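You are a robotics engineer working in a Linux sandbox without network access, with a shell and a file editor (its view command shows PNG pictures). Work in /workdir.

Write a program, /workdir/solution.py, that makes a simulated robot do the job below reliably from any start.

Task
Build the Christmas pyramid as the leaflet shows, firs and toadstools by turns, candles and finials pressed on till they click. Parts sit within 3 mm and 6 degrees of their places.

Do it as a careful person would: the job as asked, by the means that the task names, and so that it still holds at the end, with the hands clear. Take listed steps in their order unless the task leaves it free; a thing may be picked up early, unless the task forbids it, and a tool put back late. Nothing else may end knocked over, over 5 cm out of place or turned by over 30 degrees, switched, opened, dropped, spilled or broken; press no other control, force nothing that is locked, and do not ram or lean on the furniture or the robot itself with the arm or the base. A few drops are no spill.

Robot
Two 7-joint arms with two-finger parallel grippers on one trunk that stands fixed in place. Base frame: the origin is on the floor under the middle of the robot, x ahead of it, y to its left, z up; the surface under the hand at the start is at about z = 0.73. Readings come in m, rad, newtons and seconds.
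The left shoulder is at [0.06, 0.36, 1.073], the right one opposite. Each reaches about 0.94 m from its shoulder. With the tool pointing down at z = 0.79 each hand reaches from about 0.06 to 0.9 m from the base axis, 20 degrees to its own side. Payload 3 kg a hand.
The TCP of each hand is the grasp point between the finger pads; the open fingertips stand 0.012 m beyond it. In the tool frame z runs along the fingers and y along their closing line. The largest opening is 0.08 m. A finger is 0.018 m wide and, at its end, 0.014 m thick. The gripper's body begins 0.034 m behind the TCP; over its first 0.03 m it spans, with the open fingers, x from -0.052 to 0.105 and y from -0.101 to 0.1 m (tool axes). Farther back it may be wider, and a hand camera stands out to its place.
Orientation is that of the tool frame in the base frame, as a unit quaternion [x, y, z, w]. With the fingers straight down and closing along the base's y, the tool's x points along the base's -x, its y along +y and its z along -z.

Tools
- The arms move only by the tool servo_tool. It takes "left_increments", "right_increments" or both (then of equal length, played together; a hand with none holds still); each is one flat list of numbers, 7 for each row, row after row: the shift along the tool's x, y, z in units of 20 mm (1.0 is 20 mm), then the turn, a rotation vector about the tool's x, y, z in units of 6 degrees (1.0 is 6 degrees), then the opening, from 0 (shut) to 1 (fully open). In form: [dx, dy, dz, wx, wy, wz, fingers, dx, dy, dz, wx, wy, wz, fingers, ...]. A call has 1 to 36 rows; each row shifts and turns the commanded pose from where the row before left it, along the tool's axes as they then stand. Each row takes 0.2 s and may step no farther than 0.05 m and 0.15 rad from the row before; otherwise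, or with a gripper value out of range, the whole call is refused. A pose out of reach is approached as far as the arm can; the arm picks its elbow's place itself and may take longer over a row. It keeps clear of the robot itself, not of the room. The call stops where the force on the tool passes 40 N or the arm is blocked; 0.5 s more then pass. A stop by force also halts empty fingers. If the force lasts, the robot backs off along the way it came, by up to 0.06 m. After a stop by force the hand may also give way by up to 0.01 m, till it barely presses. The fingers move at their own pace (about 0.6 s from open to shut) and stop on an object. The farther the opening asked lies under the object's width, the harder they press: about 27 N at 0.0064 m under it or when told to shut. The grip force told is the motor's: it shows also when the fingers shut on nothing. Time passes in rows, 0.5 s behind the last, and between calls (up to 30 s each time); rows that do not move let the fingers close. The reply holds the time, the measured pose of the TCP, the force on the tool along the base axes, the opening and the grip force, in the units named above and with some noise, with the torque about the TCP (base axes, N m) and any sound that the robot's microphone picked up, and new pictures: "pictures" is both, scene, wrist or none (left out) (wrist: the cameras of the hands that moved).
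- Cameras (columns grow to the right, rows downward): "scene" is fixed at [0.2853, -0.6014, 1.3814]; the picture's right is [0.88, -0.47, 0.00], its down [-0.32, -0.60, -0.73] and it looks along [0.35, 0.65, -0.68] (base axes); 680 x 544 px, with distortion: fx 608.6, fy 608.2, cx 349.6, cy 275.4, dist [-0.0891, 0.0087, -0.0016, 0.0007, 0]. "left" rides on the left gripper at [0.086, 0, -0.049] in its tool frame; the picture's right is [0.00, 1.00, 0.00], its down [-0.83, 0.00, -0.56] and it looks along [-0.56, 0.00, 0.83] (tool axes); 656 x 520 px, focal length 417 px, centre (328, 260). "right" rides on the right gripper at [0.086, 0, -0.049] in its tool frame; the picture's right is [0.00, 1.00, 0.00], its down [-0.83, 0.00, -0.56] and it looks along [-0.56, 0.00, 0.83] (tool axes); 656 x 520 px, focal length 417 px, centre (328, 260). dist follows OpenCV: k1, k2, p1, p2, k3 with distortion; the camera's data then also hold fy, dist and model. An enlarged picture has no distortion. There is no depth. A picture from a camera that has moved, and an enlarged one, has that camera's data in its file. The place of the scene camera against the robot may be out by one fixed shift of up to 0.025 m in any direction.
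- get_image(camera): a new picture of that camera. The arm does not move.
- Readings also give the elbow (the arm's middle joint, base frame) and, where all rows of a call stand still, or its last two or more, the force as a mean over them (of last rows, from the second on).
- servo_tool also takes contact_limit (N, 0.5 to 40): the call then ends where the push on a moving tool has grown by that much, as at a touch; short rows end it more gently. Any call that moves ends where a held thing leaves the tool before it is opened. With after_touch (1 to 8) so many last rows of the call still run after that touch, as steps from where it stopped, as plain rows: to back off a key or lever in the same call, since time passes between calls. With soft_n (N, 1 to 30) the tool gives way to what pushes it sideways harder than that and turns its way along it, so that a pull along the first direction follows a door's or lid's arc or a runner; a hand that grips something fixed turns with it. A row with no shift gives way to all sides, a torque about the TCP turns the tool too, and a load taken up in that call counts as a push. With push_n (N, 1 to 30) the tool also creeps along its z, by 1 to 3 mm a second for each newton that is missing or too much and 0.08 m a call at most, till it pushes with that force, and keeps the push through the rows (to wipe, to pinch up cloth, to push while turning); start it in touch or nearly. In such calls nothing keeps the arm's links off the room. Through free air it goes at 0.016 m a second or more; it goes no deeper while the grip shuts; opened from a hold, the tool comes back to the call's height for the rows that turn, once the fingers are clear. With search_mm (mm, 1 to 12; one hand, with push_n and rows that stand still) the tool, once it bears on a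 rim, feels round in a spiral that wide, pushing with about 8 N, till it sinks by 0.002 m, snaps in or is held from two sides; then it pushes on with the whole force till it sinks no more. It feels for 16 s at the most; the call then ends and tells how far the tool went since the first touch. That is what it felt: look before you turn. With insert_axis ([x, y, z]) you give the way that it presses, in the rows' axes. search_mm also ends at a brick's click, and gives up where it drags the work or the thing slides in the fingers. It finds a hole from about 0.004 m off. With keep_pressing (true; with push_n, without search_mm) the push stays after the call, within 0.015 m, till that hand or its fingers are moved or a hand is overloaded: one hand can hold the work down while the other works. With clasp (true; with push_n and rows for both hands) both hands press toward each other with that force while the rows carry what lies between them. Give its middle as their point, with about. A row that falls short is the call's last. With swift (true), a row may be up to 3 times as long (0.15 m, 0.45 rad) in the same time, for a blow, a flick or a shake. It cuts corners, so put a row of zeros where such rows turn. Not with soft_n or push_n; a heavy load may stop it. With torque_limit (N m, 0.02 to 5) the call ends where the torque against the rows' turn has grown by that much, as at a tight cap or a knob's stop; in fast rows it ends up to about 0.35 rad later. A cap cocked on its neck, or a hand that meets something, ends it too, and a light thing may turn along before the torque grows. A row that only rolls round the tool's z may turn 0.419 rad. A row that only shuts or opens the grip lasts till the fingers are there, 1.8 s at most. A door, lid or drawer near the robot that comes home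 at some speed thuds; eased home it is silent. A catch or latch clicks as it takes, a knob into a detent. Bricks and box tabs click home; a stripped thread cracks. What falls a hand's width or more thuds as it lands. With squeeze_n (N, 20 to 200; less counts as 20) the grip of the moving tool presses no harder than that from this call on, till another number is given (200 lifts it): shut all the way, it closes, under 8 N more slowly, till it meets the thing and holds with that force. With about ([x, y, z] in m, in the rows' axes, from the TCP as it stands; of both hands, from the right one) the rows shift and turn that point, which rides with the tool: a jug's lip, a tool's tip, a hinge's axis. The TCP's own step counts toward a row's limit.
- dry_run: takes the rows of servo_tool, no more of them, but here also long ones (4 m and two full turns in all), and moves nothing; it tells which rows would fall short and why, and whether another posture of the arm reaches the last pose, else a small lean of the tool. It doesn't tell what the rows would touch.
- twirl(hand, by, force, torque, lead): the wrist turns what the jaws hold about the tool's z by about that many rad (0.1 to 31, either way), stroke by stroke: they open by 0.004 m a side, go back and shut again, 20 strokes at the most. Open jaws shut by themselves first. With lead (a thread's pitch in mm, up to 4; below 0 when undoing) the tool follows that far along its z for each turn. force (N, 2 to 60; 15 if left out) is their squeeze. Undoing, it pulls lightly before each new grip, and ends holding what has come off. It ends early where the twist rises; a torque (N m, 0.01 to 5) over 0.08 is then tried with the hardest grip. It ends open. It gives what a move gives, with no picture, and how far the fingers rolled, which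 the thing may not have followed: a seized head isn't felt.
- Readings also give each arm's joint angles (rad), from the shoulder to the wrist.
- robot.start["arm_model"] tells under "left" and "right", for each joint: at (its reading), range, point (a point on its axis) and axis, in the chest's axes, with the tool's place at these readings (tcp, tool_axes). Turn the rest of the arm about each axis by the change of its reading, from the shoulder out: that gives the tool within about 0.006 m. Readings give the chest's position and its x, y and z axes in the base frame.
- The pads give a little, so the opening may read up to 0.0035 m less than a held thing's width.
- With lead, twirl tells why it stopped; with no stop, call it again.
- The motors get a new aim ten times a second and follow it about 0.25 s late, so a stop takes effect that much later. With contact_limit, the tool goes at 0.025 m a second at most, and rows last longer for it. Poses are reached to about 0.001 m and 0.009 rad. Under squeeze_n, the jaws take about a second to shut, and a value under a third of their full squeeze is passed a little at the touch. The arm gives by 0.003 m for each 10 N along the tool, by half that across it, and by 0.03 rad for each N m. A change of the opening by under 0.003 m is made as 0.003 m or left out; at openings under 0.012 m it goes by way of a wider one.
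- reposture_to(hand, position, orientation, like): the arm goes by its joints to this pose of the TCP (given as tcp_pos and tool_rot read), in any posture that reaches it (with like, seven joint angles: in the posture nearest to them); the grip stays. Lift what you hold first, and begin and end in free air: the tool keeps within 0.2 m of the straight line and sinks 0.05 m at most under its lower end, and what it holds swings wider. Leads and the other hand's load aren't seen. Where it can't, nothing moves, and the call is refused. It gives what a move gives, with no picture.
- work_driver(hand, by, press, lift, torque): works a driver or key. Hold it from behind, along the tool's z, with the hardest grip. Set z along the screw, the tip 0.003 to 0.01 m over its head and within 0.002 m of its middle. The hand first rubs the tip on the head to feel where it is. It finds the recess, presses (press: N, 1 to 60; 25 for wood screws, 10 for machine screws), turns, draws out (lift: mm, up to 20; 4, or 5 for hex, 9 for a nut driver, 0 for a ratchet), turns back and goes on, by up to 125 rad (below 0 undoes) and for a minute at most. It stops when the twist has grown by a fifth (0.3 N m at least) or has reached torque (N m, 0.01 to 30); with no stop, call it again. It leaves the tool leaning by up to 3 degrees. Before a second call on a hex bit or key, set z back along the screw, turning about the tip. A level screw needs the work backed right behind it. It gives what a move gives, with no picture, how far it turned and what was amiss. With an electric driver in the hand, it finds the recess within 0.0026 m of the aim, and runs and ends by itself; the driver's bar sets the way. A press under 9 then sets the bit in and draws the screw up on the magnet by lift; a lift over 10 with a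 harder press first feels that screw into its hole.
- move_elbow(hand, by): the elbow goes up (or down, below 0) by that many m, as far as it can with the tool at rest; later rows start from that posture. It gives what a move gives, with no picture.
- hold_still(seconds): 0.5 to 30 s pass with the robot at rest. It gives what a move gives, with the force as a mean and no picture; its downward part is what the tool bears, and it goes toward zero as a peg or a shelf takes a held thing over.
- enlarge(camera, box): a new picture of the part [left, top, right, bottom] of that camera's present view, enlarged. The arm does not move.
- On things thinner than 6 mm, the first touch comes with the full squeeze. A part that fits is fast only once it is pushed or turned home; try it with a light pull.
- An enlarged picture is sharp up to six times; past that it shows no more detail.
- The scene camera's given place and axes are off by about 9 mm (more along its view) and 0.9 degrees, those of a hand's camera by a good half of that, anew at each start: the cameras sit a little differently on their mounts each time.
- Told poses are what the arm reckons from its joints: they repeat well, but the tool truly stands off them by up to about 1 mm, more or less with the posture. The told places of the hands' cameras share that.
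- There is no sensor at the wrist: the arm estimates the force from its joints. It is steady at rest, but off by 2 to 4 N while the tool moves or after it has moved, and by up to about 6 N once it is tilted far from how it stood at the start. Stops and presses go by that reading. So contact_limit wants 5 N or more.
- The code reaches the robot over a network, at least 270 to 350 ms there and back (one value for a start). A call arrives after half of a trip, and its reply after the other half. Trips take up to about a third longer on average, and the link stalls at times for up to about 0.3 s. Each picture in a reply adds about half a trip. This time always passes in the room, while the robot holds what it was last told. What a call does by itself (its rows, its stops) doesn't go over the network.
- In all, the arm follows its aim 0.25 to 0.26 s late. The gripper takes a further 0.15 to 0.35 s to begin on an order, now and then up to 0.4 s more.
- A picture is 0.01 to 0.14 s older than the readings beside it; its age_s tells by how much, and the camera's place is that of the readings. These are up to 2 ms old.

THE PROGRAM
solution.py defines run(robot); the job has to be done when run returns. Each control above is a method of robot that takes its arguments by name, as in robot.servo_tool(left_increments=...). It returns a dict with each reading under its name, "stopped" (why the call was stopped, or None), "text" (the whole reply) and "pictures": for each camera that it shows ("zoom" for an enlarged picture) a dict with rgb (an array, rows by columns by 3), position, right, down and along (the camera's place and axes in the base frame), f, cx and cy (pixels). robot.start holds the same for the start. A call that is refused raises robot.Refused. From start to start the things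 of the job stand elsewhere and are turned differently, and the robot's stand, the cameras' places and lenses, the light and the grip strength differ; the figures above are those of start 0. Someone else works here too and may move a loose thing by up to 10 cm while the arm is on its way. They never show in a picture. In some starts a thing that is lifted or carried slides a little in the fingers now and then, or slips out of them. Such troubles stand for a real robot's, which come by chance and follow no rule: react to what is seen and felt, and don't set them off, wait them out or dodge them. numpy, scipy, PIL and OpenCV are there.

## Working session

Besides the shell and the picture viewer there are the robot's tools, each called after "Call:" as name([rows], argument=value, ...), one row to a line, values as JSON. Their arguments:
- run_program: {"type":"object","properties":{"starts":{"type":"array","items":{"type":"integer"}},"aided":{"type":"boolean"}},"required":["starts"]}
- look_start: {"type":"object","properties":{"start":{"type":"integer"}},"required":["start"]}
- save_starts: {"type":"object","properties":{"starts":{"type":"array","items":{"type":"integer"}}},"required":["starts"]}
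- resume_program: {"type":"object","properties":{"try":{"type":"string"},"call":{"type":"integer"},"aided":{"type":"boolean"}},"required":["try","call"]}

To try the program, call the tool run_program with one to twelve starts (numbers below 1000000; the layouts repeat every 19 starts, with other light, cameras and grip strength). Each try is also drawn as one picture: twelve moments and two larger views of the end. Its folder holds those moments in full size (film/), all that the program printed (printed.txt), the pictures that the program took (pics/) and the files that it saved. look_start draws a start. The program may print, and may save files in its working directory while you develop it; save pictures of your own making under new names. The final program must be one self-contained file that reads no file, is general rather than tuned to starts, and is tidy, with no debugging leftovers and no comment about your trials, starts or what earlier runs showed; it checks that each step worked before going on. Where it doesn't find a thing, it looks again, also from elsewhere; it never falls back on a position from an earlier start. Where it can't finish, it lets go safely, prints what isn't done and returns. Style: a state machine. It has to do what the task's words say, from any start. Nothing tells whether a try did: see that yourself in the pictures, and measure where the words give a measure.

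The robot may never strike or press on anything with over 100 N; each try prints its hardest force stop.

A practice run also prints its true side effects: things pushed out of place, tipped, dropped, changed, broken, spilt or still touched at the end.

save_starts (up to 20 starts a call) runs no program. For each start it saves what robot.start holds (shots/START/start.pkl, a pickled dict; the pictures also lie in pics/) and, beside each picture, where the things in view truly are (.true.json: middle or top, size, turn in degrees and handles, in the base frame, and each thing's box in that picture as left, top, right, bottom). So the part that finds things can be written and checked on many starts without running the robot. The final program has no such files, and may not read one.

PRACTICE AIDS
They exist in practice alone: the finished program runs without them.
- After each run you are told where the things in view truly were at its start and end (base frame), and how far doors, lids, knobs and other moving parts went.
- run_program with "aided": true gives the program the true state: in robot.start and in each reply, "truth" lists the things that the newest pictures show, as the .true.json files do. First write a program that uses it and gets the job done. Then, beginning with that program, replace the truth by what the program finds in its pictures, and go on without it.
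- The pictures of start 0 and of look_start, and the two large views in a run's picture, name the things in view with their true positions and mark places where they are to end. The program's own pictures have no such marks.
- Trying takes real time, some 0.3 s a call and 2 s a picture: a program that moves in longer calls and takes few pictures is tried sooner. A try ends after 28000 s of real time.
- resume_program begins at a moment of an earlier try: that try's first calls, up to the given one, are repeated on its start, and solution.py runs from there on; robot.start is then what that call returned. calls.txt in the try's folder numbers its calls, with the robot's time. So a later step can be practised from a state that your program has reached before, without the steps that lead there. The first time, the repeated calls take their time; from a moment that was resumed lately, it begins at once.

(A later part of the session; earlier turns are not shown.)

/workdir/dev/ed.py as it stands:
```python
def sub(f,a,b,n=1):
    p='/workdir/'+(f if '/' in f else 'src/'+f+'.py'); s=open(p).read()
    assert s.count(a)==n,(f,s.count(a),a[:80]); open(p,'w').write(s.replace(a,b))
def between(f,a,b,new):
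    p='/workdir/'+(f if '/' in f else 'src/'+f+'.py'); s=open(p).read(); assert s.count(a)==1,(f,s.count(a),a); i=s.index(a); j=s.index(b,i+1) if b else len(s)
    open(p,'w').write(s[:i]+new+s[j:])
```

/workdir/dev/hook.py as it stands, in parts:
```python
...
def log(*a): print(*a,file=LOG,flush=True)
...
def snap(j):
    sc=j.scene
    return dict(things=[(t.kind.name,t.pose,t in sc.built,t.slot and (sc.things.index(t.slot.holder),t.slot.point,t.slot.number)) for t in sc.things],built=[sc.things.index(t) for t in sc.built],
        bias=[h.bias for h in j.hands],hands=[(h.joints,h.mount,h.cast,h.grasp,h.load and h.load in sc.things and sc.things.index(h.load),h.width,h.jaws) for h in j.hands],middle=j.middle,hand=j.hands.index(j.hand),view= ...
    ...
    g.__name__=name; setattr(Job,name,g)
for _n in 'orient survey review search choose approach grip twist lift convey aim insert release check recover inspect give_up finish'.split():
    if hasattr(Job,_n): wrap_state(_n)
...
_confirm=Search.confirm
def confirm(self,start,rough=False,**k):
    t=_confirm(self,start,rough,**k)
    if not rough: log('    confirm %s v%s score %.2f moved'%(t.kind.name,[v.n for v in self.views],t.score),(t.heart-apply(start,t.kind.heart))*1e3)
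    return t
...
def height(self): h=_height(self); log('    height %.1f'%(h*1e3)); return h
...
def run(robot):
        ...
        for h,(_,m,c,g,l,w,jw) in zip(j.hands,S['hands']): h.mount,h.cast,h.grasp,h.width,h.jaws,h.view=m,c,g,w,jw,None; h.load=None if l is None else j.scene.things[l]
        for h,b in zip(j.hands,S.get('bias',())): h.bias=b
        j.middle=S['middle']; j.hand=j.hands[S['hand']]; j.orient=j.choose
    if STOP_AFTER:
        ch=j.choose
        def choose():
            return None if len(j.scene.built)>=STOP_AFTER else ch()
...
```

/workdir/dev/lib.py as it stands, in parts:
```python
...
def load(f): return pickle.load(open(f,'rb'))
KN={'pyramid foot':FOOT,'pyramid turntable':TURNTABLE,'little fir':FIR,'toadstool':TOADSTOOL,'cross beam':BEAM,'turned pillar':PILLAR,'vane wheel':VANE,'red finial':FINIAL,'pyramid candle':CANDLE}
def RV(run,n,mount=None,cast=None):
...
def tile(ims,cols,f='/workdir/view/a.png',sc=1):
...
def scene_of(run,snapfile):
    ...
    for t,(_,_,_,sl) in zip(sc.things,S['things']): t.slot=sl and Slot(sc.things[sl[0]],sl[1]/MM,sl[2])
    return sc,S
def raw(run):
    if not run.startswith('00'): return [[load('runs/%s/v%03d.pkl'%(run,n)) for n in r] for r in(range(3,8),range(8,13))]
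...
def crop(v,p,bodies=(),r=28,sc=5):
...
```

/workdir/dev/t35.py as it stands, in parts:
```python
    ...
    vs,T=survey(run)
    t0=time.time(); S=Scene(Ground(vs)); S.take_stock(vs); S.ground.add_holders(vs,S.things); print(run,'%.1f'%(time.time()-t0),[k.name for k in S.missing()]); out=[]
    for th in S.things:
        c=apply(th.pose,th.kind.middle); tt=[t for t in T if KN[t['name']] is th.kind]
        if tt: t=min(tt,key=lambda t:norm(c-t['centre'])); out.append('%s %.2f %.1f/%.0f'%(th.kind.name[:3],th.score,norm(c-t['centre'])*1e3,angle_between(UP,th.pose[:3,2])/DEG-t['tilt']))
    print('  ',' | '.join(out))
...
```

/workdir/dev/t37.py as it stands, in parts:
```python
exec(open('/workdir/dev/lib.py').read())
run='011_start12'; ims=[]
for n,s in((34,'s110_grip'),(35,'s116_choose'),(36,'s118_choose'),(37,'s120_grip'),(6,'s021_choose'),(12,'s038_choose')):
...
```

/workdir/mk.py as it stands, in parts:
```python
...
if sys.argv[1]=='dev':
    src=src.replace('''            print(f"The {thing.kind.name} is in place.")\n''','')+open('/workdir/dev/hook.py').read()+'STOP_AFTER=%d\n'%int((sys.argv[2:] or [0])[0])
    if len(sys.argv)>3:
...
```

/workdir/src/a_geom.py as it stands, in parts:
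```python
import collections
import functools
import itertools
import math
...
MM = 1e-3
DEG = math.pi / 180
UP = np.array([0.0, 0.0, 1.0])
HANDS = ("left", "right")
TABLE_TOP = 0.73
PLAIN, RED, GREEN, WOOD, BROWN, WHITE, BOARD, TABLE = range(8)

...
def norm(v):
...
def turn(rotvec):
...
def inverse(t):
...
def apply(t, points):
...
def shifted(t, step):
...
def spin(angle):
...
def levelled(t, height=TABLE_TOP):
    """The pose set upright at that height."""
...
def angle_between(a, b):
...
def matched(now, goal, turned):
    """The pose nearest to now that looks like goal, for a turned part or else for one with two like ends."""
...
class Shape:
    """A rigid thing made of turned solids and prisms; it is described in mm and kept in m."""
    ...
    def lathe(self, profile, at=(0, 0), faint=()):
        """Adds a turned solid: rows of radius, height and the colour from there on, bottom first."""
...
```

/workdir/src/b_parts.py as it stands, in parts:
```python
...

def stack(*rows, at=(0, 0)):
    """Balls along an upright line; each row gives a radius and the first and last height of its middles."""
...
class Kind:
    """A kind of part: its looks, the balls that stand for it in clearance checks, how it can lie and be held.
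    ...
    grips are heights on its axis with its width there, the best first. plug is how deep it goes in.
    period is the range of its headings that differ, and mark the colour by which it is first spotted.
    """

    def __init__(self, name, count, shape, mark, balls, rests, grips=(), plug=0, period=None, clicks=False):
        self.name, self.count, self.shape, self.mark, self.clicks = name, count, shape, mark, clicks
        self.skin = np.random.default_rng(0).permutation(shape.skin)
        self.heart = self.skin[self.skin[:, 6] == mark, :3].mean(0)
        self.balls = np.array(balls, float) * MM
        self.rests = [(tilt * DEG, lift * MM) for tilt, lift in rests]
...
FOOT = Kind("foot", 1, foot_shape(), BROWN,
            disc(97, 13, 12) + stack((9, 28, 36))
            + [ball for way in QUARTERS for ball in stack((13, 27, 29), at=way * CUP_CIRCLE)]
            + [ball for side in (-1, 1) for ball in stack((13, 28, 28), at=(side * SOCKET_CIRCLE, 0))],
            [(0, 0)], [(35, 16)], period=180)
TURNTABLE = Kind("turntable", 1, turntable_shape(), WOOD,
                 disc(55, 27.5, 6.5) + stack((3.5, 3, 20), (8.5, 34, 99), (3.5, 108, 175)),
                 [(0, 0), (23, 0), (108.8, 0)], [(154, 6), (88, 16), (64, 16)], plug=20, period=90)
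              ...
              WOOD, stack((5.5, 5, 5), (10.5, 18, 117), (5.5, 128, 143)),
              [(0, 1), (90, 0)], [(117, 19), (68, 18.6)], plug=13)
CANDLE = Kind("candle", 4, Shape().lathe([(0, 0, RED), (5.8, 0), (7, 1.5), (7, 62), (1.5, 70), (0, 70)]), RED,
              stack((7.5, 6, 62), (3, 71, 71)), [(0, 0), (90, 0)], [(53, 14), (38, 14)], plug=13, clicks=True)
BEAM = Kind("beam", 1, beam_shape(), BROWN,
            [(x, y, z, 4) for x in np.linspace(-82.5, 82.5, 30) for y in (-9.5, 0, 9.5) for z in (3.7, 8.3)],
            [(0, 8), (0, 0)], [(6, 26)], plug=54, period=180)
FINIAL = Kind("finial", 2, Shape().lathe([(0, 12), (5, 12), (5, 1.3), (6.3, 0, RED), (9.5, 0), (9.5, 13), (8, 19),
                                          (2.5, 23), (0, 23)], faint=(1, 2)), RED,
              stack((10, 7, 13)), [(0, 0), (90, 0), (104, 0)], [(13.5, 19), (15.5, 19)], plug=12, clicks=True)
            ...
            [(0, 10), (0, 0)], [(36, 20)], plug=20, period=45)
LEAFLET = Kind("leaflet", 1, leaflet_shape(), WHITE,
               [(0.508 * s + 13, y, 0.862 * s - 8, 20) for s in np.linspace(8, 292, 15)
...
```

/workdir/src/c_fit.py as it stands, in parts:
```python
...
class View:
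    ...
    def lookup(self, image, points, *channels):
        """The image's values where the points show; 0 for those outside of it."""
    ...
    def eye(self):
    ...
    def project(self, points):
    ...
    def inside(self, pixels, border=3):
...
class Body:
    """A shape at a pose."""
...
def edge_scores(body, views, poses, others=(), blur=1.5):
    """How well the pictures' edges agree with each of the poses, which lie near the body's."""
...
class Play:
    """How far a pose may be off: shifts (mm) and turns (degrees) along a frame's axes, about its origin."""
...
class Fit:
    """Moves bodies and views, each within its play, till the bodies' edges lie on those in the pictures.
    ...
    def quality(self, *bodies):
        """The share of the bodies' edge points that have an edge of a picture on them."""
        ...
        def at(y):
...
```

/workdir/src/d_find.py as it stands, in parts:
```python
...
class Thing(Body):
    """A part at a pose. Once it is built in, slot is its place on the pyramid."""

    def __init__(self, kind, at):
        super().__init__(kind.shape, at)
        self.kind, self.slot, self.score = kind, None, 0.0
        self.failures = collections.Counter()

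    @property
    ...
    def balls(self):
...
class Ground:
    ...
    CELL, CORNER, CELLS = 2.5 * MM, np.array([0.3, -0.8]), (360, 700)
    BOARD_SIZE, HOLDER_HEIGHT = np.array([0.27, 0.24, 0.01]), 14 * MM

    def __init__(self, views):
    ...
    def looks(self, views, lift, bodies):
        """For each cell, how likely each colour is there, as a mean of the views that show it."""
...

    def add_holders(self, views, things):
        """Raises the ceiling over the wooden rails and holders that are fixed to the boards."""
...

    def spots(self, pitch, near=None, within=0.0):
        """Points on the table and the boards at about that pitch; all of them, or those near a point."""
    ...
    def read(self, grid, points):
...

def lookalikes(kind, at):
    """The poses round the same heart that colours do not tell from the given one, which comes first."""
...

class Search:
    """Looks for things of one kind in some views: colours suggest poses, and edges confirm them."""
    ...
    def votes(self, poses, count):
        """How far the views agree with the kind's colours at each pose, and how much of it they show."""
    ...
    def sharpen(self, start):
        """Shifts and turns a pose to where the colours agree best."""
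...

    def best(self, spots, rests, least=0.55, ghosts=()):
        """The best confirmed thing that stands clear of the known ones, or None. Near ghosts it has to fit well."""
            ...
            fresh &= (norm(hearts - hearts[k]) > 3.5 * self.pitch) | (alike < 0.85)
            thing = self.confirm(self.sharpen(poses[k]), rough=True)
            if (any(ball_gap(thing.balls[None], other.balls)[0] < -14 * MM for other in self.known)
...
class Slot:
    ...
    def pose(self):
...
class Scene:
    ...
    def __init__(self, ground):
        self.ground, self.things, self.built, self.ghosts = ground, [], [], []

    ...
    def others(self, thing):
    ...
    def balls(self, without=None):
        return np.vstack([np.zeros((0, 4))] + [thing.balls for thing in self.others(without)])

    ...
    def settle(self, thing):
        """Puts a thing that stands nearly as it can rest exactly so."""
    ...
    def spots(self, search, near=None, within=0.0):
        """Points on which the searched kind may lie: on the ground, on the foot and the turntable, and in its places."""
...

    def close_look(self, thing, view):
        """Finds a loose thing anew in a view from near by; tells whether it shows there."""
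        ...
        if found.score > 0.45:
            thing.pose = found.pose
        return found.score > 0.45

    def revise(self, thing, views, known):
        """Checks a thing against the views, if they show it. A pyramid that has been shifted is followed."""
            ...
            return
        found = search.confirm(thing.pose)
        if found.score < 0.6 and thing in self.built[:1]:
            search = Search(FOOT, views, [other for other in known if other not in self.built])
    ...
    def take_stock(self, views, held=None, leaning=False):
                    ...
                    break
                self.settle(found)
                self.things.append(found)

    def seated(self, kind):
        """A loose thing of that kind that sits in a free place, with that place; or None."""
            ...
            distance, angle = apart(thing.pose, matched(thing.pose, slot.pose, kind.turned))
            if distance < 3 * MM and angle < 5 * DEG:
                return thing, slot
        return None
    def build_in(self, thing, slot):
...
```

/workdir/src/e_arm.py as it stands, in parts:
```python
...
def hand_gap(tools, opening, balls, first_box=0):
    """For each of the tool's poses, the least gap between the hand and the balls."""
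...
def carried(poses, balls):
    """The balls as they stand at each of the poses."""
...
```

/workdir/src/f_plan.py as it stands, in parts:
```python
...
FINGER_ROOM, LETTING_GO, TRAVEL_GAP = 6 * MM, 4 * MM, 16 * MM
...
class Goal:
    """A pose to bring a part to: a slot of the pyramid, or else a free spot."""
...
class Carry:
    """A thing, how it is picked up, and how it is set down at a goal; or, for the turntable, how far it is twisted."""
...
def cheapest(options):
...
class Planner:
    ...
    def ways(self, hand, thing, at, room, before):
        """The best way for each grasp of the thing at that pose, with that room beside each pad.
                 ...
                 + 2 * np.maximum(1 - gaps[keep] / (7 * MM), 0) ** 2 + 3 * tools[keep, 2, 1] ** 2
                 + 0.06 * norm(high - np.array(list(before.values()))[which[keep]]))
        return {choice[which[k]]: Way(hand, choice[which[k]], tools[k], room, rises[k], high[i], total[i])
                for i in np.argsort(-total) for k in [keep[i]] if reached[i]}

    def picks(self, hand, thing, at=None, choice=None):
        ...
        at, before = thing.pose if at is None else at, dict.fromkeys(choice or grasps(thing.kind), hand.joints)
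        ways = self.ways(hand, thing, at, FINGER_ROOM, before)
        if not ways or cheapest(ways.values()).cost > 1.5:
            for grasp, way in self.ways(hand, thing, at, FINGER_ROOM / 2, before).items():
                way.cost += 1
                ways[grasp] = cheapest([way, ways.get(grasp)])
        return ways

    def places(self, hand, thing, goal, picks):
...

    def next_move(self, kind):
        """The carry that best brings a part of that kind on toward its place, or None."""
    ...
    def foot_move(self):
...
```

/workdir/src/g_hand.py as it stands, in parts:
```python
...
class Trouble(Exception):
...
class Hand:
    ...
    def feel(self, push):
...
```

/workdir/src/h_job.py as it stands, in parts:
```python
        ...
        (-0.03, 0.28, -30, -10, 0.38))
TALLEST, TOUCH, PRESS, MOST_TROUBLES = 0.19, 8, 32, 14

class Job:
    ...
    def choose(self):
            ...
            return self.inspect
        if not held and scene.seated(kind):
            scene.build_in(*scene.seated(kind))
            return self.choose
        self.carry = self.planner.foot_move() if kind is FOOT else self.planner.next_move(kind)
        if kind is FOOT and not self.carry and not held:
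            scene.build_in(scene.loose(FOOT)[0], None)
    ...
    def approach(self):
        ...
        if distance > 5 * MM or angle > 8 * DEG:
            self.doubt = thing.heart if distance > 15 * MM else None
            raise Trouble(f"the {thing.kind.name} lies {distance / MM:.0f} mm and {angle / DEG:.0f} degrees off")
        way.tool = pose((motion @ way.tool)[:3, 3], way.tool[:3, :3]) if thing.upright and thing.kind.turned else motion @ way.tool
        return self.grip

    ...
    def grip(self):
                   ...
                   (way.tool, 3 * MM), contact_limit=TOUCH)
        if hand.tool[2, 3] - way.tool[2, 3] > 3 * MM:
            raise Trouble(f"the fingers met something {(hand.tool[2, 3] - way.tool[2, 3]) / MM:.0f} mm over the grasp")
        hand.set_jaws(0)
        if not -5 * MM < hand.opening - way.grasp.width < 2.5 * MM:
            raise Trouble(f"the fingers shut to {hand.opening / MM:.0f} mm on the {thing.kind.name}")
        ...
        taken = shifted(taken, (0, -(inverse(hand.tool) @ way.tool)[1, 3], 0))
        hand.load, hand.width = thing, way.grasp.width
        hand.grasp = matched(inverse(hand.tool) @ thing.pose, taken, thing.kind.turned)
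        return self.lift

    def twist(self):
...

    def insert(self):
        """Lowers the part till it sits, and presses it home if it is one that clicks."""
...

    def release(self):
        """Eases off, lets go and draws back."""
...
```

```bash
cd /workdir && export OMP_NUM_THREADS=1 OPENBLAS_NUM_THREADS=1 && cat > dev/t40.py <<'E'
exec(open('/workdir/dev/lib.py').read())
import json
T={}
for f in glob.glob('shots/12/pics/*.true.json'):
    d=json.load(open(f)); d=d if isinstance(d,list) else d.get('things',d)
    for t in d:
        if t.get('name') in KN: T[(t['name'],*t['centre'])]=t
H=[t for t in T.values() if 'candle' in t['name'] or 'pillar' in t['name']]
vs=[RV('011_start12',n) for n in(34,37,39,41,42,43)]
ims=[]
for t in H:
    p=np.array([*t['centre'][:2],.74]); res=[]
    def mk(R,b,h,c): return Shape().lathe([(R,0),(R,h),(b+c,h),(b,h-c),(b,0),(0,0)] if c else [(R,0),(R,h),(b,h),(b,0),(0,0)],faint=(3,) if c else ())
    def ev(R,b,h,c):
        s=0;n=0
        for v in vs:
            if not v.inside(v.project(p),45): continue
            B=Body(mk(R,b,h,c),pose(p)); Fit([(B,v)],[([B],Play(B.pose,(4,4,1),0))],reach=5*MM); s+=edge_scores(B,[v],B.pose[None],blur=.7)[0]; n+=1
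        return s/max(n,1),n
    x=[12,8 if 'candle' in t['name'] else 6,14,0]
    for it in range(2):
      for i in range(4):
        c=[x[:i]+[x[i]+d]+x[i+1:] for d in (np.arange(-1.5,1.6,.5) if it==0 else np.arange(-.5,.6,.25)) if x[i]+d>=0]
        x=max(c,key=lambda y:ev(*y)[0])
    print(t['name'],p,x,'%.2f %d'%ev(*x))
    for v in vs[:3]:
        B=Body(mk(*x),pose(p)); Fit([(B,v)],[([B],Play(B.pose,(4,4,1),0))],reach=5*MM); c=crop(v,p+UP*.007,[B],r=60,sc=3)
        if c is not None and c.shape==(360,360,3): ims.append(c)
tile(ims[:10],5)
E
python3 dev/t40.py
```

```text
turned pillar [ 0.7 -0.1  0.7] [np.float64(11.5), np.float64(6.0), np.float64(12.5), np.float64(0.0)] 0.90 6
turned pillar [ 0.6 -0.1  0.7] [np.float64(11.25), np.float64(6.0), np.float64(12.25), np.float64(0.0)] 0.92 6
pyramid candle [ 0.6 -0.1  0.7] [np.float64(12.25), np.float64(8.0), np.float64(14.5), np.float64(0.0)] 0.88 6
pyramid candle [ 0.6 -0.2  0.7] [np.float64(12.0), np.float64(9.0), np.float64(14.0), np.float64(0.0)] 0.55 6
pyramid candle [ 0.6 -0.2  0.7] [np.float64(11.75), np.float64(7.25), np.float64(15.5), np.float64(0.0)] 0.75 2
pyramid candle [ 0.6 -0.2  0.7] [np.float64(12.25), np.float64(7.5), np.float64(12.5), np.float64(0.0)] 0.87 1
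```

View /workdir/view/a.png

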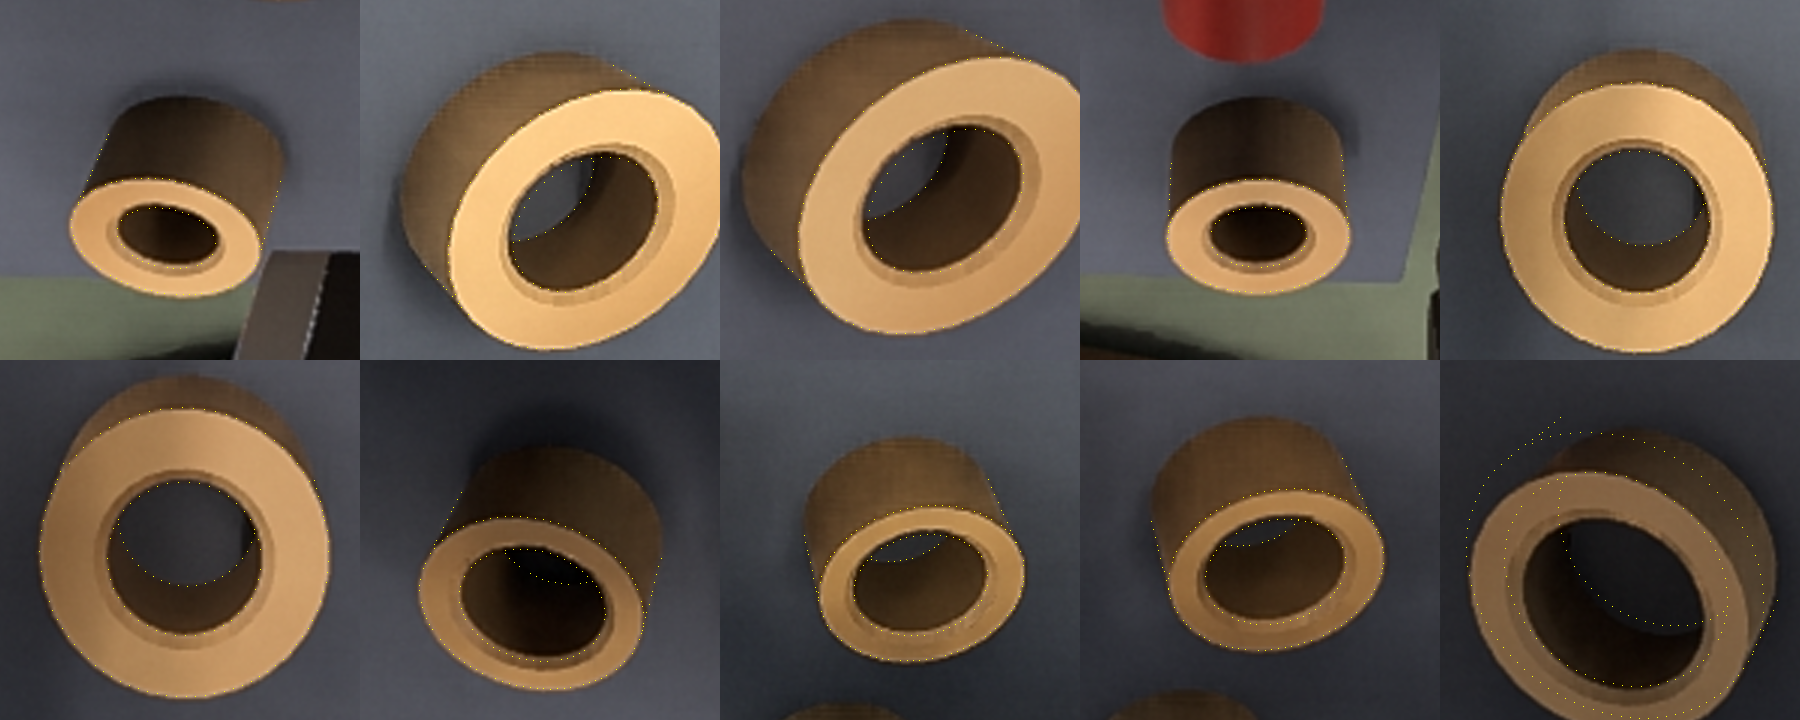

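```bash
cd /workdir && awk '/^INSERT/,/^CHECK/' runs/011_start12/log.txt | cut -c1-230 | head -90; echo; awk '/^INSERT/,/^CHECK/' runs/010_start12/log.txt | grep "servo\|INSERT" | cut -c1-150 | head -50
```

```text
INSERT t=388 call 11 view 4
    height 17.3
   #12 servo l rows 9 lim 8 -> z 93.6 F [-0.5, 2.0, -0.5] open 13.0 stopped in row 6 (left hand): the force on the tool changed by as much as w 
    height 10.3
   #13 servo l rows 1 lim FEEL -> z 84.2 F [-4.2, 2.3, 6.4] open 13.4  ['the left tool went since the first touch: [0.0046, 0.007, -0.0002]']
    height 0.9
    height 0.9
   #14 servo l rows 7 lim 32 -> z 82.9 F [-10.2, 0.4, 25.7] open 13.4  ['heard: snap']
RELEASE t=403 call 14 view 4
   #15 servo l rows 3 lim None -> z 82.9 F [-6.7, -0.3, 14.6] open 13.4  
   #16 servo l rows 1 lim None -> z 82.9 F [-0.5, 0.8, 0.0] open 22.5  
   #17 servo l rows 7 lim None -> z 127.2 F [-0.9, 1.4, -1.1] open 22.5  
CHECK t=408 call 17 view 5
INSERT t=442 call 30 view 9
    height 18.2
   #31 servo l rows 9 lim 8 -> z 87.5 F [-0.8, 1.4, 0.7] open 13.0  
    height -0.8
    height -0.8
    height -0.8
   #32 servo l rows 6 lim 32 -> z 85.7 F [-5.8, 3.1, 16.1] open 13.0  ['heard: snap']
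RELEASE t=447 call 32 view 9
   #33 servo l rows 2 lim None -> z 85.7 F [-3.8, 1.8, 8.7] open 13.0  
   #34 servo l rows 1 lim None -> z 85.7 F [0.2, 0.8, -0.7] open 22.1  
   #35 servo l rows 6 lim None -> z 130.1 F [-1.8, 0.7, -2.4] open 22.1  
CHECK t=453 call 35 view 10
INSERT t=504 call 56 view 18
    height 16.9
   #57 servo l rows 9 lim 8 -> z 84.4 F [-3.2, 1.8, 3.8] open 13.4  
    height 0.9
    height 0.9
    height 0.9
   #58 servo l rows 6 lim 32 -> z 83.5 F [-9.4, 2.2, 17.5] open 13.2  ['heard: snap']
RELEASE t=509 call 58 view 18
   #59 servo l rows 2 lim None -> z 83.5 F [-4.8, 0.8, 11.4] open 13.2  
   #60 servo l rows 1 lim None -> z 83.5 F [-0.9, 2.3, -0.1] open 22.3  
   #61 servo l rows 7 lim None -> z 127.7 F [-1.8, 2.5, -0.1] open 22.3  
CHECK t=515 call 61 view 19
INSERT t=539 call 70 view 22
    height 16.7
   #71 servo r rows 9 lim 8 -> z 83.0 F [-1.5, -0.2, 5.1] open 13.9  
    height 0.8
    height 0.8
    height 0.8
   #72 servo r rows 6 lim 32 -> z 81.8 F [-5.8, -3.2, 17.5] open 13.7  ['heard: snap']
RELEASE t=544 call 72 view 22
   #73 servo r rows 2 lim None -> z 81.8 F [-2.7, -1.6, 10.3] open 13.9  
   #74 servo r rows 1 lim None -> z 81.8 F [-1.0, 0.3, 1.8] open 21.6  
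   #75 servo r rows 7 lim None -> z 127.6 F [-1.0, -0.9, -0.7] open 21.6  
CHECK t=550 call 75 view 23
INSERT t=580 call 87 view 27
    height 27.6
   #88 servo l rows 13 lim 8 -> z 162.3 F [-1.5, 2.0, 3.2] open 25.4  
    height -0.5
    height -0.5
RELEASE t=584 call 88 view 27
   #89 servo l rows 1 lim None -> z 161.0 F [-1.7, 1.0, 0.0] open 34.4  
   #90 servo l rows 10 lim None -> z 241.2 F [-0.9, 1.6, -1.2] open 34.4  
CHECK t=589 call 90 view 28
INSERT t=623 call 102 view 32
    height 15.9
   #103 servo r rows 9 lim 8 -> z 176.4 F [-1.3, 1.7, 8.5] open 17.8  
    height 0.6
    height 0.6
    height 0.6
   #104 servo r rows 6 lim 32 -> z 173.7 F [-1.4, 0.7, 18.5] open 17.6  ['heard: snap']
RELEASE t=628 call 104 view 32
   #105 servo r rows 2 lim None -> z 173.7 F [-1.3, 1.4, 12.8] open 17.6  
   #106 servo r rows 1 lim None -> z 173.6 F [-0.5, 1.8, 4.5] open 26.7  
   #107 servo r rows 6 lim None -> z 218.8 F [-0.5, 1.8, 1.8] open 26.7  
CHECK t=633 call 107 view 33

INSERT t=130 call 51 view 24
   #52 servo l rows 18 lim 8 -> z 37.7 F [-3.6, 1.8, 0.2] open 15.1  
   #53 servo l rows 1 lim None -> z 37.7 F [-1.3, 0.5, -1.1] open 24.1  
   #54 servo l rows 7 lim None -> z 87.8 F [-0.3, 1.2, -0.3] open 24.1  
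INSERT t=181 call 72 view 32
   #73 servo l rows 11 lim 8 -> z 180.8 F [-0.9, 1.4, 0.2] open 6.1  
   #74 servo l rows 1 lim None -> z 179.7 F [-1.4, 2.3, 0.0] open 14.1  
   #75 servo l rows 8 lim None -> z 236.9 F [-0.7, 1.6, -0.7] open 14.1  
INSERT t=214 call 85 view 37
   #86 servo l rows 7 lim 8 -> z 75.0 F [0.3, 1.1, -0.4] open 22.5  
   #87 servo l rows 1 lim None -> z 75.0 F [0.4, 1.2, -1.0] open 32.3  
   #88 servo l rows 9 lim None -> z 143.1 F [-1.3, 0.0, -0.5] open 32.3  
INSERT t=239 call 96 view 41
   #97 servo l rows 7 lim 8 -> z 82.4 F [-1.1, 2.2, 2.2] open 25.6  
   #98 servo l rows 1 lim None -> z 81.3 F [-0.5, 1.7, 0.0] open 34.7  
   #99 servo l rows 7 lim None -> z 132.3 F [-2.0, 1.3, -0.5] open 34.7  
INSERT t=268 call 108 view 45
   #109 servo l rows 7 lim 8 -> z 76.4 F [-1.2, 0.7, 1.4] open 22.3  
   #110 servo l rows 1 lim None -> z 76.3 F [-1.2, 0.8, 1.3] open 33.2  
   #111 servo l rows 9 lim None -> z 145.6 F [1.2, 2.0, 0.1] open 33.2  
INSERT t=300 call 122 view 49
   #123 servo l rows 7 lim 8 -> z 82.3 F [-0.6, 0.3, 0.8] open 25.8  
   #124 servo l rows 1 lim None -> z 82.5 F [-0.5, 0.5, 0.8] open 34.9  
   #125 servo l rows 8 lim None -> z 134.7 F [-0.8, 0.6, -0.9] open 34.9  
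INSERT t=326 call 133 view 53
   #134 servo l rows 9 lim 8 -> z 145.7 F [-1.3, -0.5, 0.1] open 17.6  
   #135 servo l rows 1 lim None -> z 145.7 F [-1.8, 0.3, -0.9] open 27.7  
   #136 servo l rows 8 lim None -> z 208.8 F [-3.0, 0.3, 0.2] open 27.7  
INSERT t=354 call 145 view 57
   #146 servo l rows 9 lim 8 -> z 144.2 F [0.4, 0.4, 2.0] open 17.6  
   #147 servo l rows 1 lim None -> z 143.3 F [1.0, 0.4, -0.4] open 27.7  
   #148 servo l rows 8 lim None -> z 208.2 F [-0.5, 1.8, -1.0] open 27.7  
INSERT t=386 call 159 view 61
   #160 servo l rows 9 lim 8 -> z 84.0 F [-5.0, 2.5, 6.3] open 13.9  
   #161 servo l rows 6 lim 30 -> z 82.7 F [-7.7, 2.6, 21.5] open 13.9  ['heard: snap']
   #162 servo l rows 3 lim None -> z 82.7 F [-4.4, 2.2, 12.7] open 13.9  
   #163 servo l rows 1 lim None -> z 82.6 F [-2.4, 1.5, 0.9] open 21.8  
   #164 servo l rows 7 lim None -> z 127.7 F [-2.2, 1.7, -0.8] open 21.8  
INSERT t=424 call 174 view 65
   #175 servo r rows 9 lim 8 -> z 94.1 F [-0.7, -0.9, 0.6] open 13.0 stopped in row 6 (right hand): the force on the tool changed by as much as was as
   #176 servo r rows 3 lim None -> z 102.6 F [0.0, 0.0, -0.4] open 13.0  
   #177 servo r rows 1 lim None -> z 102.6 F [0.1, -0.1, -0.4] open 13.0  
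   #178 servo r rows 2 lim 8 -> z 100.9 F [-0.1, -0.5, -0.1] open 13.0  
INSERT t=431 call 178 view 67
   #179 servo r rows 9 lim 8 -> z 84.7 F [-0.9, -0.6, 6.1] open 13.0  
   #180 servo r rows 6 lim 30 -> z 83.6 F [-4.6, -3.6, 19.0] open 13.0  ['heard: snap']
   #181 servo r rows 2 lim None -> z 83.5 F [-2.9, -3.0, 13.7] open 13.0  
   #182 servo r rows 1 lim None -> z 83.5 F [0.1, 0.0, 1.0] open 22.1  
   #183 servo r rows 6 lim None -> z 125.4 F [0.0, -0.5, -0.1] open 22.1  
INSERT t=467 call 192 view 71
```

```bash
cd /workdir && export OMP_NUM_THREADS=1 OPENBLAS_NUM_THREADS=1 && cp -r src /tmp/src_bak1 && python3 - <<'E'
exec(open('/workdir/dev/ed.py').read())
# ---- holders
sub('a_geom','import collections\n','import collections\nimport copy\n')
sub('b_parts','''    period is the range of its headings that differ, and mark the colour by which it is first spotted.
    """

    def __init__(self, name, count, shape, mark, balls, rests, grips=(), plug=0, period=None, clicks=False):
        self.name, self.count, self.shape, self.mark, self.clicks = name, count, shape, mark, clicks
''','''    period is the range of its headings that differ, and mark the colour by which it is first spotted.
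    bore is that of the ring on a board in which it may stand; potted is its shape together with that ring.
    """

    def __init__(self, name, count, shape, mark, balls, rests, grips=(), plug=0, period=None, clicks=False, bore=0):
        self.name, self.count, self.shape, self.mark, self.clicks = name, count, shape, mark, clicks
        self.potted = copy.deepcopy(shape).lathe(ring_profile(bore, -rests[0][1]), faint=(4,)) if bore else None
''')
sub('b_parts','''def stack(*rows''','''def ring_profile(bore, base=0):
    return [(0, base), (11.8, base, WOOD), (11.8, base + 14), (bore + 0.8, base + 14), (bore, base + 13.2), (bore, base)]


def stack(*rows''')
sub('b_parts','[(117, 19), (68, 18.6)], plug=13)','[(117, 19), (68, 18.6)], plug=13, bore=5.8)')
sub('b_parts','''(7, 62), (1.5, 70), (0, 70)]), RED,
              stack((7.5, 6, 62), (3, 71, 71)), [(0, 0), (90, 0)], [(53, 14), (38, 14)], plug=13, clicks=True)''','''(7, 62), (1.5, 70), (0, 70)]), RED,
              stack((7.5, 6, 62), (3, 71, 71)), [(0, 0), (90, 0)], [(53, 14), (38, 14)], plug=13, clicks=True, bore=7.8)''')
sub('b_parts','''LEAFLET = Kind(''','''RING = Kind("ring", 6, Shape().lathe(ring_profile(7.8)[:3] + [(0, 14)]), WOOD,
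            [(*way[:2] * 9, 11, 3) for way in Shape.ring(9, 3.5)], [(0, 0)])
LEAFLET = Kind(''')
sub('d_find','''    def __init__(self, kind, at):
        super().__init__(kind.shape, at)
        self.kind, self.slot, self.score = kind, None, 0.0
        self.failures = collections.Counter()
''','''    def __init__(self, kind, at, shape=None):
        super().__init__(shape or kind.shape, at)
        self.kind, self.slot, self.score = kind, None, 0.0
        self.failures, self.bumps = collections.Counter(), []
''')
sub('d_find','''    """A part at a pose. Once it is built in, slot is its place on the pyramid."""''','''    """A part at a pose. Once it is built in, slot is its place on the pyramid.

    failures counts how often each grasp of it went wrong; bumps are where the fingers met something beside it.
    """''')
sub('d_find','''    BOARD_SIZE, HOLDER_HEIGHT = np.array([0.27, 0.24, 0.01]), 14 * MM
''','''    BOARD_SIZE, RAIL_HEIGHT = np.array([0.27, 0.24, BOARD_TOP - TABLE_TOP]), 14 * MM
''')
sub('a_geom','TABLE_TOP = 0.73\n','TABLE_TOP, BOARD_TOP = 0.73, 0.74\n')
between('d_find','    def add_holders(','    def spots(self, pitch','''    def add_rails(self, views, things):
        """Raises the ceiling over the wooden rests that are fixed to the boards."""
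        wood = np.uint8(self.looks(views, 8 * MM, things)[..., WOOD] > 0.6) & self.boards
        wood = cv2.dilate(cv2.morphologyEx(wood, cv2.MORPH_OPEN, np.ones((3, 3))), np.ones((3, 3)))
        self.ceiling[wood > 0] = BOARD_TOP + self.RAIL_HEIGHT

''')
sub('h_job','ground.add_holders(','ground.add_rails(')
between('d_find','def lookalikes(','class Search:','''def lookalikes(thing):
    """The things round the same heart that colours do not tell from the given one, the likeliest first."""
    kind, rots = thing.kind, [thing.pose[:3, :3]]
    if kind is BEAM:
        rots += [rots[0] @ turn((roll * DEG, 0, 0)) for roll in (32, -32, 90)]
    if kind is FINIAL:
        rots += [np.eye(3)] + [turn(UP * k * 30 * DEG) @ turn((0, (90, 104)[k % 2] * DEG, 0)) for k in range(12)]
    potted = kind.potted and thing.upright and abs(thing.pose[2, 3] - BOARD_TOP) < 6 * MM
    return ([Thing(kind, thing.pose, kind.potted)] if potted else []) + [
        Thing(kind, pose(thing.heart, rot) @ pose(-kind.heart)) for rot in rots]


''')
between('d_find','    def confirm(','    def best(','''    def confirm(self, guess, rough=False, leaning=4):
        """A copy of the guessed thing that is fitted to the edges, with a score from 0 to 1."""
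        kind, thing = self.kind, Thing(self.kind, guess.pose, guess.shape)
        shown = [np.mean(view.lookup(mask, apply(thing.pose, kind.skin[:40, :3]))) / norm(view.eye - thing.heart)
                 for view, mask in zip(self.views, self.masks)]
        views = [self.views[k] for k in np.argsort(shown)[:-5:-1] if shown[k] > 0.3 * max(shown)]
        leaning *= {FOOT: 0.08, LEAFLET: 0.25, FINIAL: 0.5, BEAM: 2.5}.get(kind, 1)

        def fit(item, reach):
            plays = [([item], Play(pose(item.heart), (4, 4, 3 if len(views) > 1 else 1), (leaning, leaning, 10)))]
            plays += [([view], Play(view.tool, 0.5, 0)) for view in views[1:]]
            done = Fit([(item, view) for view in views], plays, self.known, reach)
            for view in views[1:]:
                view.pose = done.first[view]
            return done.quality(item)

        if not views:
            return thing
        if kind in (FOOT, TURNTABLE) and rough:
            steps = np.mgrid[-8:9, -8:9, :1].reshape(3, -1).T * kind.size / 35
            poses = shifted(np.tile(thing.pose, (len(steps), 1, 1)), steps)
            thing.pose = poses[np.argmax(edge_scores(thing, views, poses, self.known, blur=2.5))]
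            fit(thing, self.pitch)
            turned = [thing.pose @ spin(angle) for angle in np.arange(0, kind.period, 6 * DEG)]
            thing.pose = max(turned, key=lambda at: edge_scores(Body(kind.shape, at), views[:2], at[None], blur=2)[0])
        trials = lookalikes(thing) if rough else [thing]
        for trial in trials:
            fit(trial, 1.5 * self.pitch)
            trial.score = fit(trial, 1.5 * MM)
            if kind is FINIAL and min(abs(angle_between(UP, trial.pose[:3, 2]) - tilt) for tilt, _ in kind.rests) > 8 * DEG:
                trial.score *= 0.85
            if trial.score > 0.9:
                break
        thing = max(trials, key=lambda item: item.score)
        agreed, shown = self.votes(thing.pose[None], 200)
        thing.score *= min(1.0, agreed[0] / (shown[0] + 0.05) / 0.7)
        return thing

''')
sub('d_find','self.confirm(self.sharpen(poses[k]), rough=True)','self.confirm(Thing(self.kind, self.sharpen(poses[k])), rough=True)')
sub('d_find','self.ground, self.things, self.built, self.ghosts = ground, [], [], []','self.ground, self.things, self.built, self.rings, self.ghosts = ground, [], [], [], []')
sub('d_find','[thing.balls for thing in self.others(without)])','[thing.balls for thing in self.others(without) + self.rings])')
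between('d_find','    def close_look(','    def revise(','''    def adopt(self, thing, found):
        """Takes over what has been seen of a loose thing, and of the ring in which it stands."""
        thing.pose, thing.shape = found.pose, found.shape
        if thing.shape is thing.kind.potted:
            self.rings = [ring for ring in self.rings if norm(ring.pose[:3, 3] - thing.pose[:3, 3]) > 0.02]
            self.rings.append(Thing(RING, levelled(thing.pose, BOARD_TOP)))

    def close_look(self, thing, view):
        """Finds a loose thing and the rings beside it anew in a view from near by; tells whether it shows there."""
        search = Search(thing.kind, [view], self.others(thing))
        found = search.confirm(thing, leaning=0.5 if thing.pose[2, 2] > math.cos(1.5 * DEG) else 4)
        rivals = [search.confirm(thing, rough=True)] if found.score < 0.7 or thing.kind is FINIAL else []
        if max(rival.score for rival in rivals + [found]) < 0.55:
            rivals.append(search.best(self.spots(search, thing.heart, 0.13), thing.kind.rests, 0.65))
        for rival in filter(None, rivals):
            if rival.score > found.score + 0.08:
                found = rival
        if found.score < 0.45:
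            return False
        self.adopt(thing, found)
        for ring in self.rings:
            if norm(ring.heart - thing.heart) < 0.06 and thing.shape is not thing.kind.potted:
                Fit([(ring, view)], [([ring], Play(ring.pose, (2, 2, 0), 0))], self.things)
        return True

''')
sub('d_find','found = search.confirm(thing.pose)\n','found = search.confirm(thing)\n')
sub('d_find','''            thing.pose = found.pose
            self.settle(thing)
''','''            self.settle(found)
            self.adopt(thing, found)
''')
sub('d_find','''                self.settle(found)
                self.things.append(found)
''','''                self.settle(found)
                self.adopt(found, found)
                self.things.append(found)
''')
sub('d_find','''            if distance < 3 * MM and angle < 5 * DEG:
''','''            if distance < (6 if kind.clicks else 3) * MM and angle < (9 if kind.clicks else 5) * DEG:
''')
# ---- bumps and rooms
sub('f_plan','''                 + 0.06 * norm(high - np.array(list(before.values()))[which[keep]]))
''','''                 + 0.06 * norm(high - np.array(list(before.values()))[which[keep]]))
        for bump, width in itertools.product(thing.bumps, np.unique(widths[keep])):
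            total += 2 * (widths[keep] == width) * (hand_gap(tools[keep], width + 2 * room, bump) < 0)
''')
sub('f_plan','''        ways = self.ways(hand, thing, at, FINGER_ROOM, before)
        if not ways or cheapest(ways.values()).cost > 1.5:
            for grasp, way in self.ways(hand, thing, at, FINGER_ROOM / 2, before).items():
                way.cost += 1
                ways[grasp] = cheapest([way, ways.get(grasp)])
        return ways
''','''        ways = {}
        for penalty, room in enumerate((FINGER_ROOM, FINGER_ROOM / 2, FINGER_ROOM / 4)):
            if all(way.cost > penalty + 0.5 or not grasp.firm for grasp, way in ways.items()):
                for grasp, way in self.ways(hand, thing, at, room, before).items():
                    way.cost += penalty
                    ways[grasp] = cheapest([way, ways.get(grasp)])
        return ways
''')
sub('f_plan','''    def next_move(self, kind):''','''    def pressing(self, thing, slot):
        """How to take hold of a part that already stands in its place, or None."""
        return cheapest(Carry(thing, way, Goal(slot.pose, slot), way) for hand in self.hands
                        for grasp, way in self.picks(hand, thing).items() if grasp.firm)

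    def next_move(self, kind):''')
sub('h_job','''        if not held and scene.seated(kind):
            scene.build_in(*scene.seated(kind))
            return self.choose
        self.carry = self.planner.foot_move() if kind is FOOT else self.planner.next_move(kind)
''','''        seated = not held and scene.seated(kind)
        if seated and not kind.clicks:
            scene.build_in(*seated)
            return self.choose
        if seated:
            self.carry = self.planner.pressing(*seated)
        else:
            self.carry = self.planner.foot_move() if kind is FOOT else self.planner.next_move(kind)
''')
sub('h_job','''            self.doubt = thing.heart if distance > 15 * MM else None
            raise Trouble(f"the {thing.kind.name} lies {distance / MM:.0f} mm and {angle / DEG:.0f} degrees off")
        way.tool = pose((motion @ way.tool)[:3, 3], way.tool[:3, :3]) if thing.upright and thing.kind.turned else motion @ way.tool
''','''            self.doubt, self.carry = thing.heart if distance > 15 * MM else None, None
            raise Trouble(f"the {thing.kind.name} lies {distance / MM:.0f} mm and {angle / DEG:.0f} degrees off")
        way.tool = pose((motion @ way.tool)[:3, 3], way.tool[:3, :3]) if thing.upright and thing.kind.turned else motion @ way.tool
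        if hand_gap(way.tool[None], way.opening, self.scene.balls(thing)) < -1 * MM:
            raise Trouble(f"there is no room for the fingers beside the {thing.kind.name}")
''')
sub('h_job','''        if hand.tool[2, 3] - way.tool[2, 3] > 3 * MM:
''','''        if hand.tool[2, 3] - way.tool[2, 3] > 3 * MM:
            tips = [(x, side * (way.opening / 2 / MM + 14), 12, 0) for x in (-7, 7) for side in (-1, 1)]
            thing.bumps.append(carried(hand.tool, np.array(tips) * MM))
''')
sub('h_job','''        hand.load, hand.width = thing, way.grasp.width
        hand.grasp = matched(inverse(hand.tool) @ thing.pose, taken, thing.kind.turned)
        return self.lift
''','''        hand.load, hand.width, hand.clicked, thing.shape, thing.bumps = thing, way.grasp.width, False, thing.kind.shape, []
        hand.grasp = matched(inverse(hand.tool) @ thing.pose, taken, thing.kind.turned)
        return self.press if self.carry.place is way else self.lift
''')
between('h_job','    def insert(self):','    def release(self):','''    def stuck(self):
        return self.carry.goal.slot and self.hand.holding and not self.hand.clicked and self.height() > 3 * MM

    def insert(self):
        """Lowers the part till it sits. Caught on a rim, it is pushed a little harder, or else feels for the hole."""
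        hand, kind, slot = self.hand, self.hand.load.kind, self.carry.goal.slot
        hand.clicked = False
        above = self.wanted(min(self.height(), kind.plug + 3 * MM if slot else 0.03))
        hand.glide((above, 5 * MM), (self.wanted(5 * MM), 3 * MM), (self.wanted(-1.5 * MM if slot else -0.5 * MM), 1.7 * MM),
                   contact_limit=TOUCH)
        if self.stuck():
            hand.glide((self.wanted(-2 * MM), 2 * MM), contact_limit=NUDGE)
        if self.stuck() and self.tries:
            hand.feel(10)
        if not self.stuck() or kind.clicks and self.height() < kind.plug / 2:
            return self.press if slot and kind.clicks else self.release
        self.tries += 1
        if self.tries > 2:
            raise Trouble(f"the {kind.name} stops {self.height() / MM:.0f} mm short of its place")
        hand.glide((self.wanted(kind.plug + 6 * MM), 4 * MM))
        return self.aim

    def press(self):
        """Presses the part home till it clicks."""
        hand = self.hand
        for depth in (9 * MM, 13 * MM):
            if hand.holding and not hand.clicked:
                hand.glide((shifted(hand.tool, -UP * (depth + max(0, self.height()))), 1.5 * MM), contact_limit=PRESS)
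        return self.release

''')
sub('h_job','TALLEST, TOUCH, PRESS, MOST_TROUBLES = 0.19, 8, 32, 14','TALLEST, MOST_TROUBLES = 0.19, 14\nTOUCH, NUDGE, PRESS = 8, 15, 32')
sub('dev/hook.py','''def confirm(self,start,rough=False,**k):
    t=_confirm(self,start,rough,**k)
    if not rough: log('    confirm %s v%s score %.2f moved'%(t.kind.name,[v.n for v in self.views],t.score),(t.heart-apply(start,t.kind.heart))*1e3)''','''def confirm(self,start,rough=False,**k):
    t=_confirm(self,start,rough,**k)
    if not rough: log('    confirm %s v%s score %.2f moved'%(t.kind.name,[v.n for v in self.views],t.score),(t.heart-start.heart)*1e3,'potted'*(t.shape is t.kind.potted))''')
sub('dev/hook.py','insert release','insert press release')
sub('dev/hook.py',"built=[sc.things.index(t) for t in sc.built],","built=[sc.things.index(t) for t in sc.built],potted=[t.shape is t.kind.potted for t in sc.things],rings=[r.pose for r in sc.rings],")
sub('dev/hook.py',"        for h,b in zip(j.hands,S.get('bias',())): h.bias=b\n","""        for h,b in zip(j.hands,S.get('bias',())): h.bias=b
        for t,p in zip(j.scene.things,S.get('potted',())): t.shape=t.kind.potted if p else t.shape
        for t in j.scene.things: t.score=1
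        j.scene.rings=[Thing(RING,p) for p in S.get('rings',())]
""")
sub('dev/lib.py',"    return sc,S\n","""    for t,p in zip(sc.things,S.get('potted',())): t.shape=t.kind.potted if p else t.shape
    sc.rings=[Thing(RING,p) for p in S.get('rings',())]
    return sc,S
""")
sub('dev/t35.py','add_holders','add_rails')
sub('dev/t35.py',"th.kind.name[:3],","th.kind.name[:3]+'P'*(th.shape is th.kind.potted),")
E
(python3 dev/t35.py 010_start0 010_start12 008_start2 > /tmp/o1 2>&1 & python3 dev/t35.py 009_start25 009_start32 009_start53 009_start66 > /tmp/o2 2>&1; wait; cat /tmp/o1 /tmp/o2)
```

```text
010_start0 69.9 []
   foo 0.74 1.1/0 | tur 0.75 1.5/0 | van 0.92 1.3/0 | bea 0.95 1.8/0 | pilP 0.90 1.5/0 | pilP 0.87 1.5/0 | toa 0.97 1.4/0 | toa 0.96 1.4/0 | canP 0.92 0.8/0 | canP 0.90 0.7/0 | canP 0.88 1.1/0 | canP 0.84 1.2/0 | fir 0.92 0.9/0 | fir 0.95 1.0/0 | fin 0.92 1.7/3 | fin 0.75 1.4/-2
010_start12 56.1 []
   foo 0.77 1.3/0 | tur 0.80 1.7/0 | van 0.93 2.2/0 | bea 0.93 3.1/0 | pilP 0.90 2.0/0 | pilP 0.82 1.7/0 | toa 0.96 1.2/0 | toa 0.95 1.7/0 | canP 0.86 1.4/0 | canP 0.91 1.2/0 | canP 0.92 2.0/0 | canP 0.86 1.4/0 | fir 0.92 1.2/0 | fir 0.89 1.3/0 | fin 0.86 1.5/1 | fin 0.93 1.6/2
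008_start2 59.6 []
   foo 0.77 0.8/0 | tur 0.80 1.4/0 | van 0.96 1.0/0 | bea 0.99 1.4/0 | pilP 0.90 1.2/0 | pil 0.90 1.4/0 | toa 0.94 0.9/-0 | toa 0.96 1.1/0 | canP 0.84 0.5/0 | canP 0.90 0.8/0 | canP 0.88 0.9/0 | canP 0.82 0.8/0 | fir 0.87 1.5/-1 | fir 0.82 0.6/0 | fin 0.88 1.8/0 | fin 0.93 1.1/0
009_start25 62.8 []
   foo 0.74 0.9/0 | tur 0.80 1.0/0 | van 0.93 0.7/0 | bea 0.98 1.6/0 | pilP 0.86 0.5/0 | pilP 0.88 1.1/0 | toa 0.96 0.8/0 | toa 0.96 0.7/0 | canP 0.86 0.3/0 | canP 0.91 0.2/0 | canP 0.89 0.6/0 | canP 0.86 0.3/0 | fir 0.90 0.5/0 | fir 0.86 1.4/0 | fin 0.87 1.1/-1 | fin 0.82 0.5/2
009_start32 70.6 []
   foo 0.76 0.4/0 | tur 0.78 1.4/0 | van 0.95 1.1/0 | bea 0.99 0.6/-1 | pilP 0.87 1.0/0 | pilP 0.87 1.0/0 | toa 0.97 1.2/0 | toa 0.96 0.8/0 | canP 0.89 0.6/0 | canP 0.90 1.3/0 | canP 0.91 0.9/0 | canP 0.88 0.5/0 | fir 0.87 2.3/-2 | fir 0.82 0.8/0 | fin 0.87 2.0/-2 | fin 0.83 1.7/-4
009_start53 59.3 []
   foo 0.77 0.9/0 | tur 0.79 1.6/0 | van 0.96 1.3/0 | bea 0.97 0.6/0 | pilP 0.90 0.7/0 | pilP 0.90 0.6/0 | toa 0.94 1.9/0 | toa 0.95 2.2/-1 | canP 0.84 1.4/0 | canP 0.92 1.5/0 | canP 0.89 1.0/0 | canP 0.86 0.5/0 | fir 0.87 0.6/0 | fir 0.82 0.4/0 | fin 0.91 0.8/1 | fin 0.91 2.1/5
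009_start66 60.2 []
   foo 0.78 1.6/0 | tur 0.78 1.0/0 | van 0.96 2.2/0 | bea 0.94 2.4/0 | pilP 0.89 3.0/0 | pilP 0.90 1.3/0 | toa 0.98 2.1/-1 | toa 0.96 1.9/0 | canP 0.87 1.2/0 | canP 0.85 1.0/0 | canP 0.85 1.1/0 | canP 0.86 1.2/0 | fir 0.85 1.0/0 | fir 0.89 1.1/0 | fin 0.87 1.3/-5 | fin 0.82 2.7/-2
```

```bash
cd /workdir && python3 - <<'E'
exec(open('/workdir/dev/ed.py').read())
sub('d_find','''            if trial.score > 0.9:
''','''            if trial.score > (0.75 if trial.shape is kind.potted else 0.9):
''')
E
python3 mk.py dev
```

```text
(no output)
```

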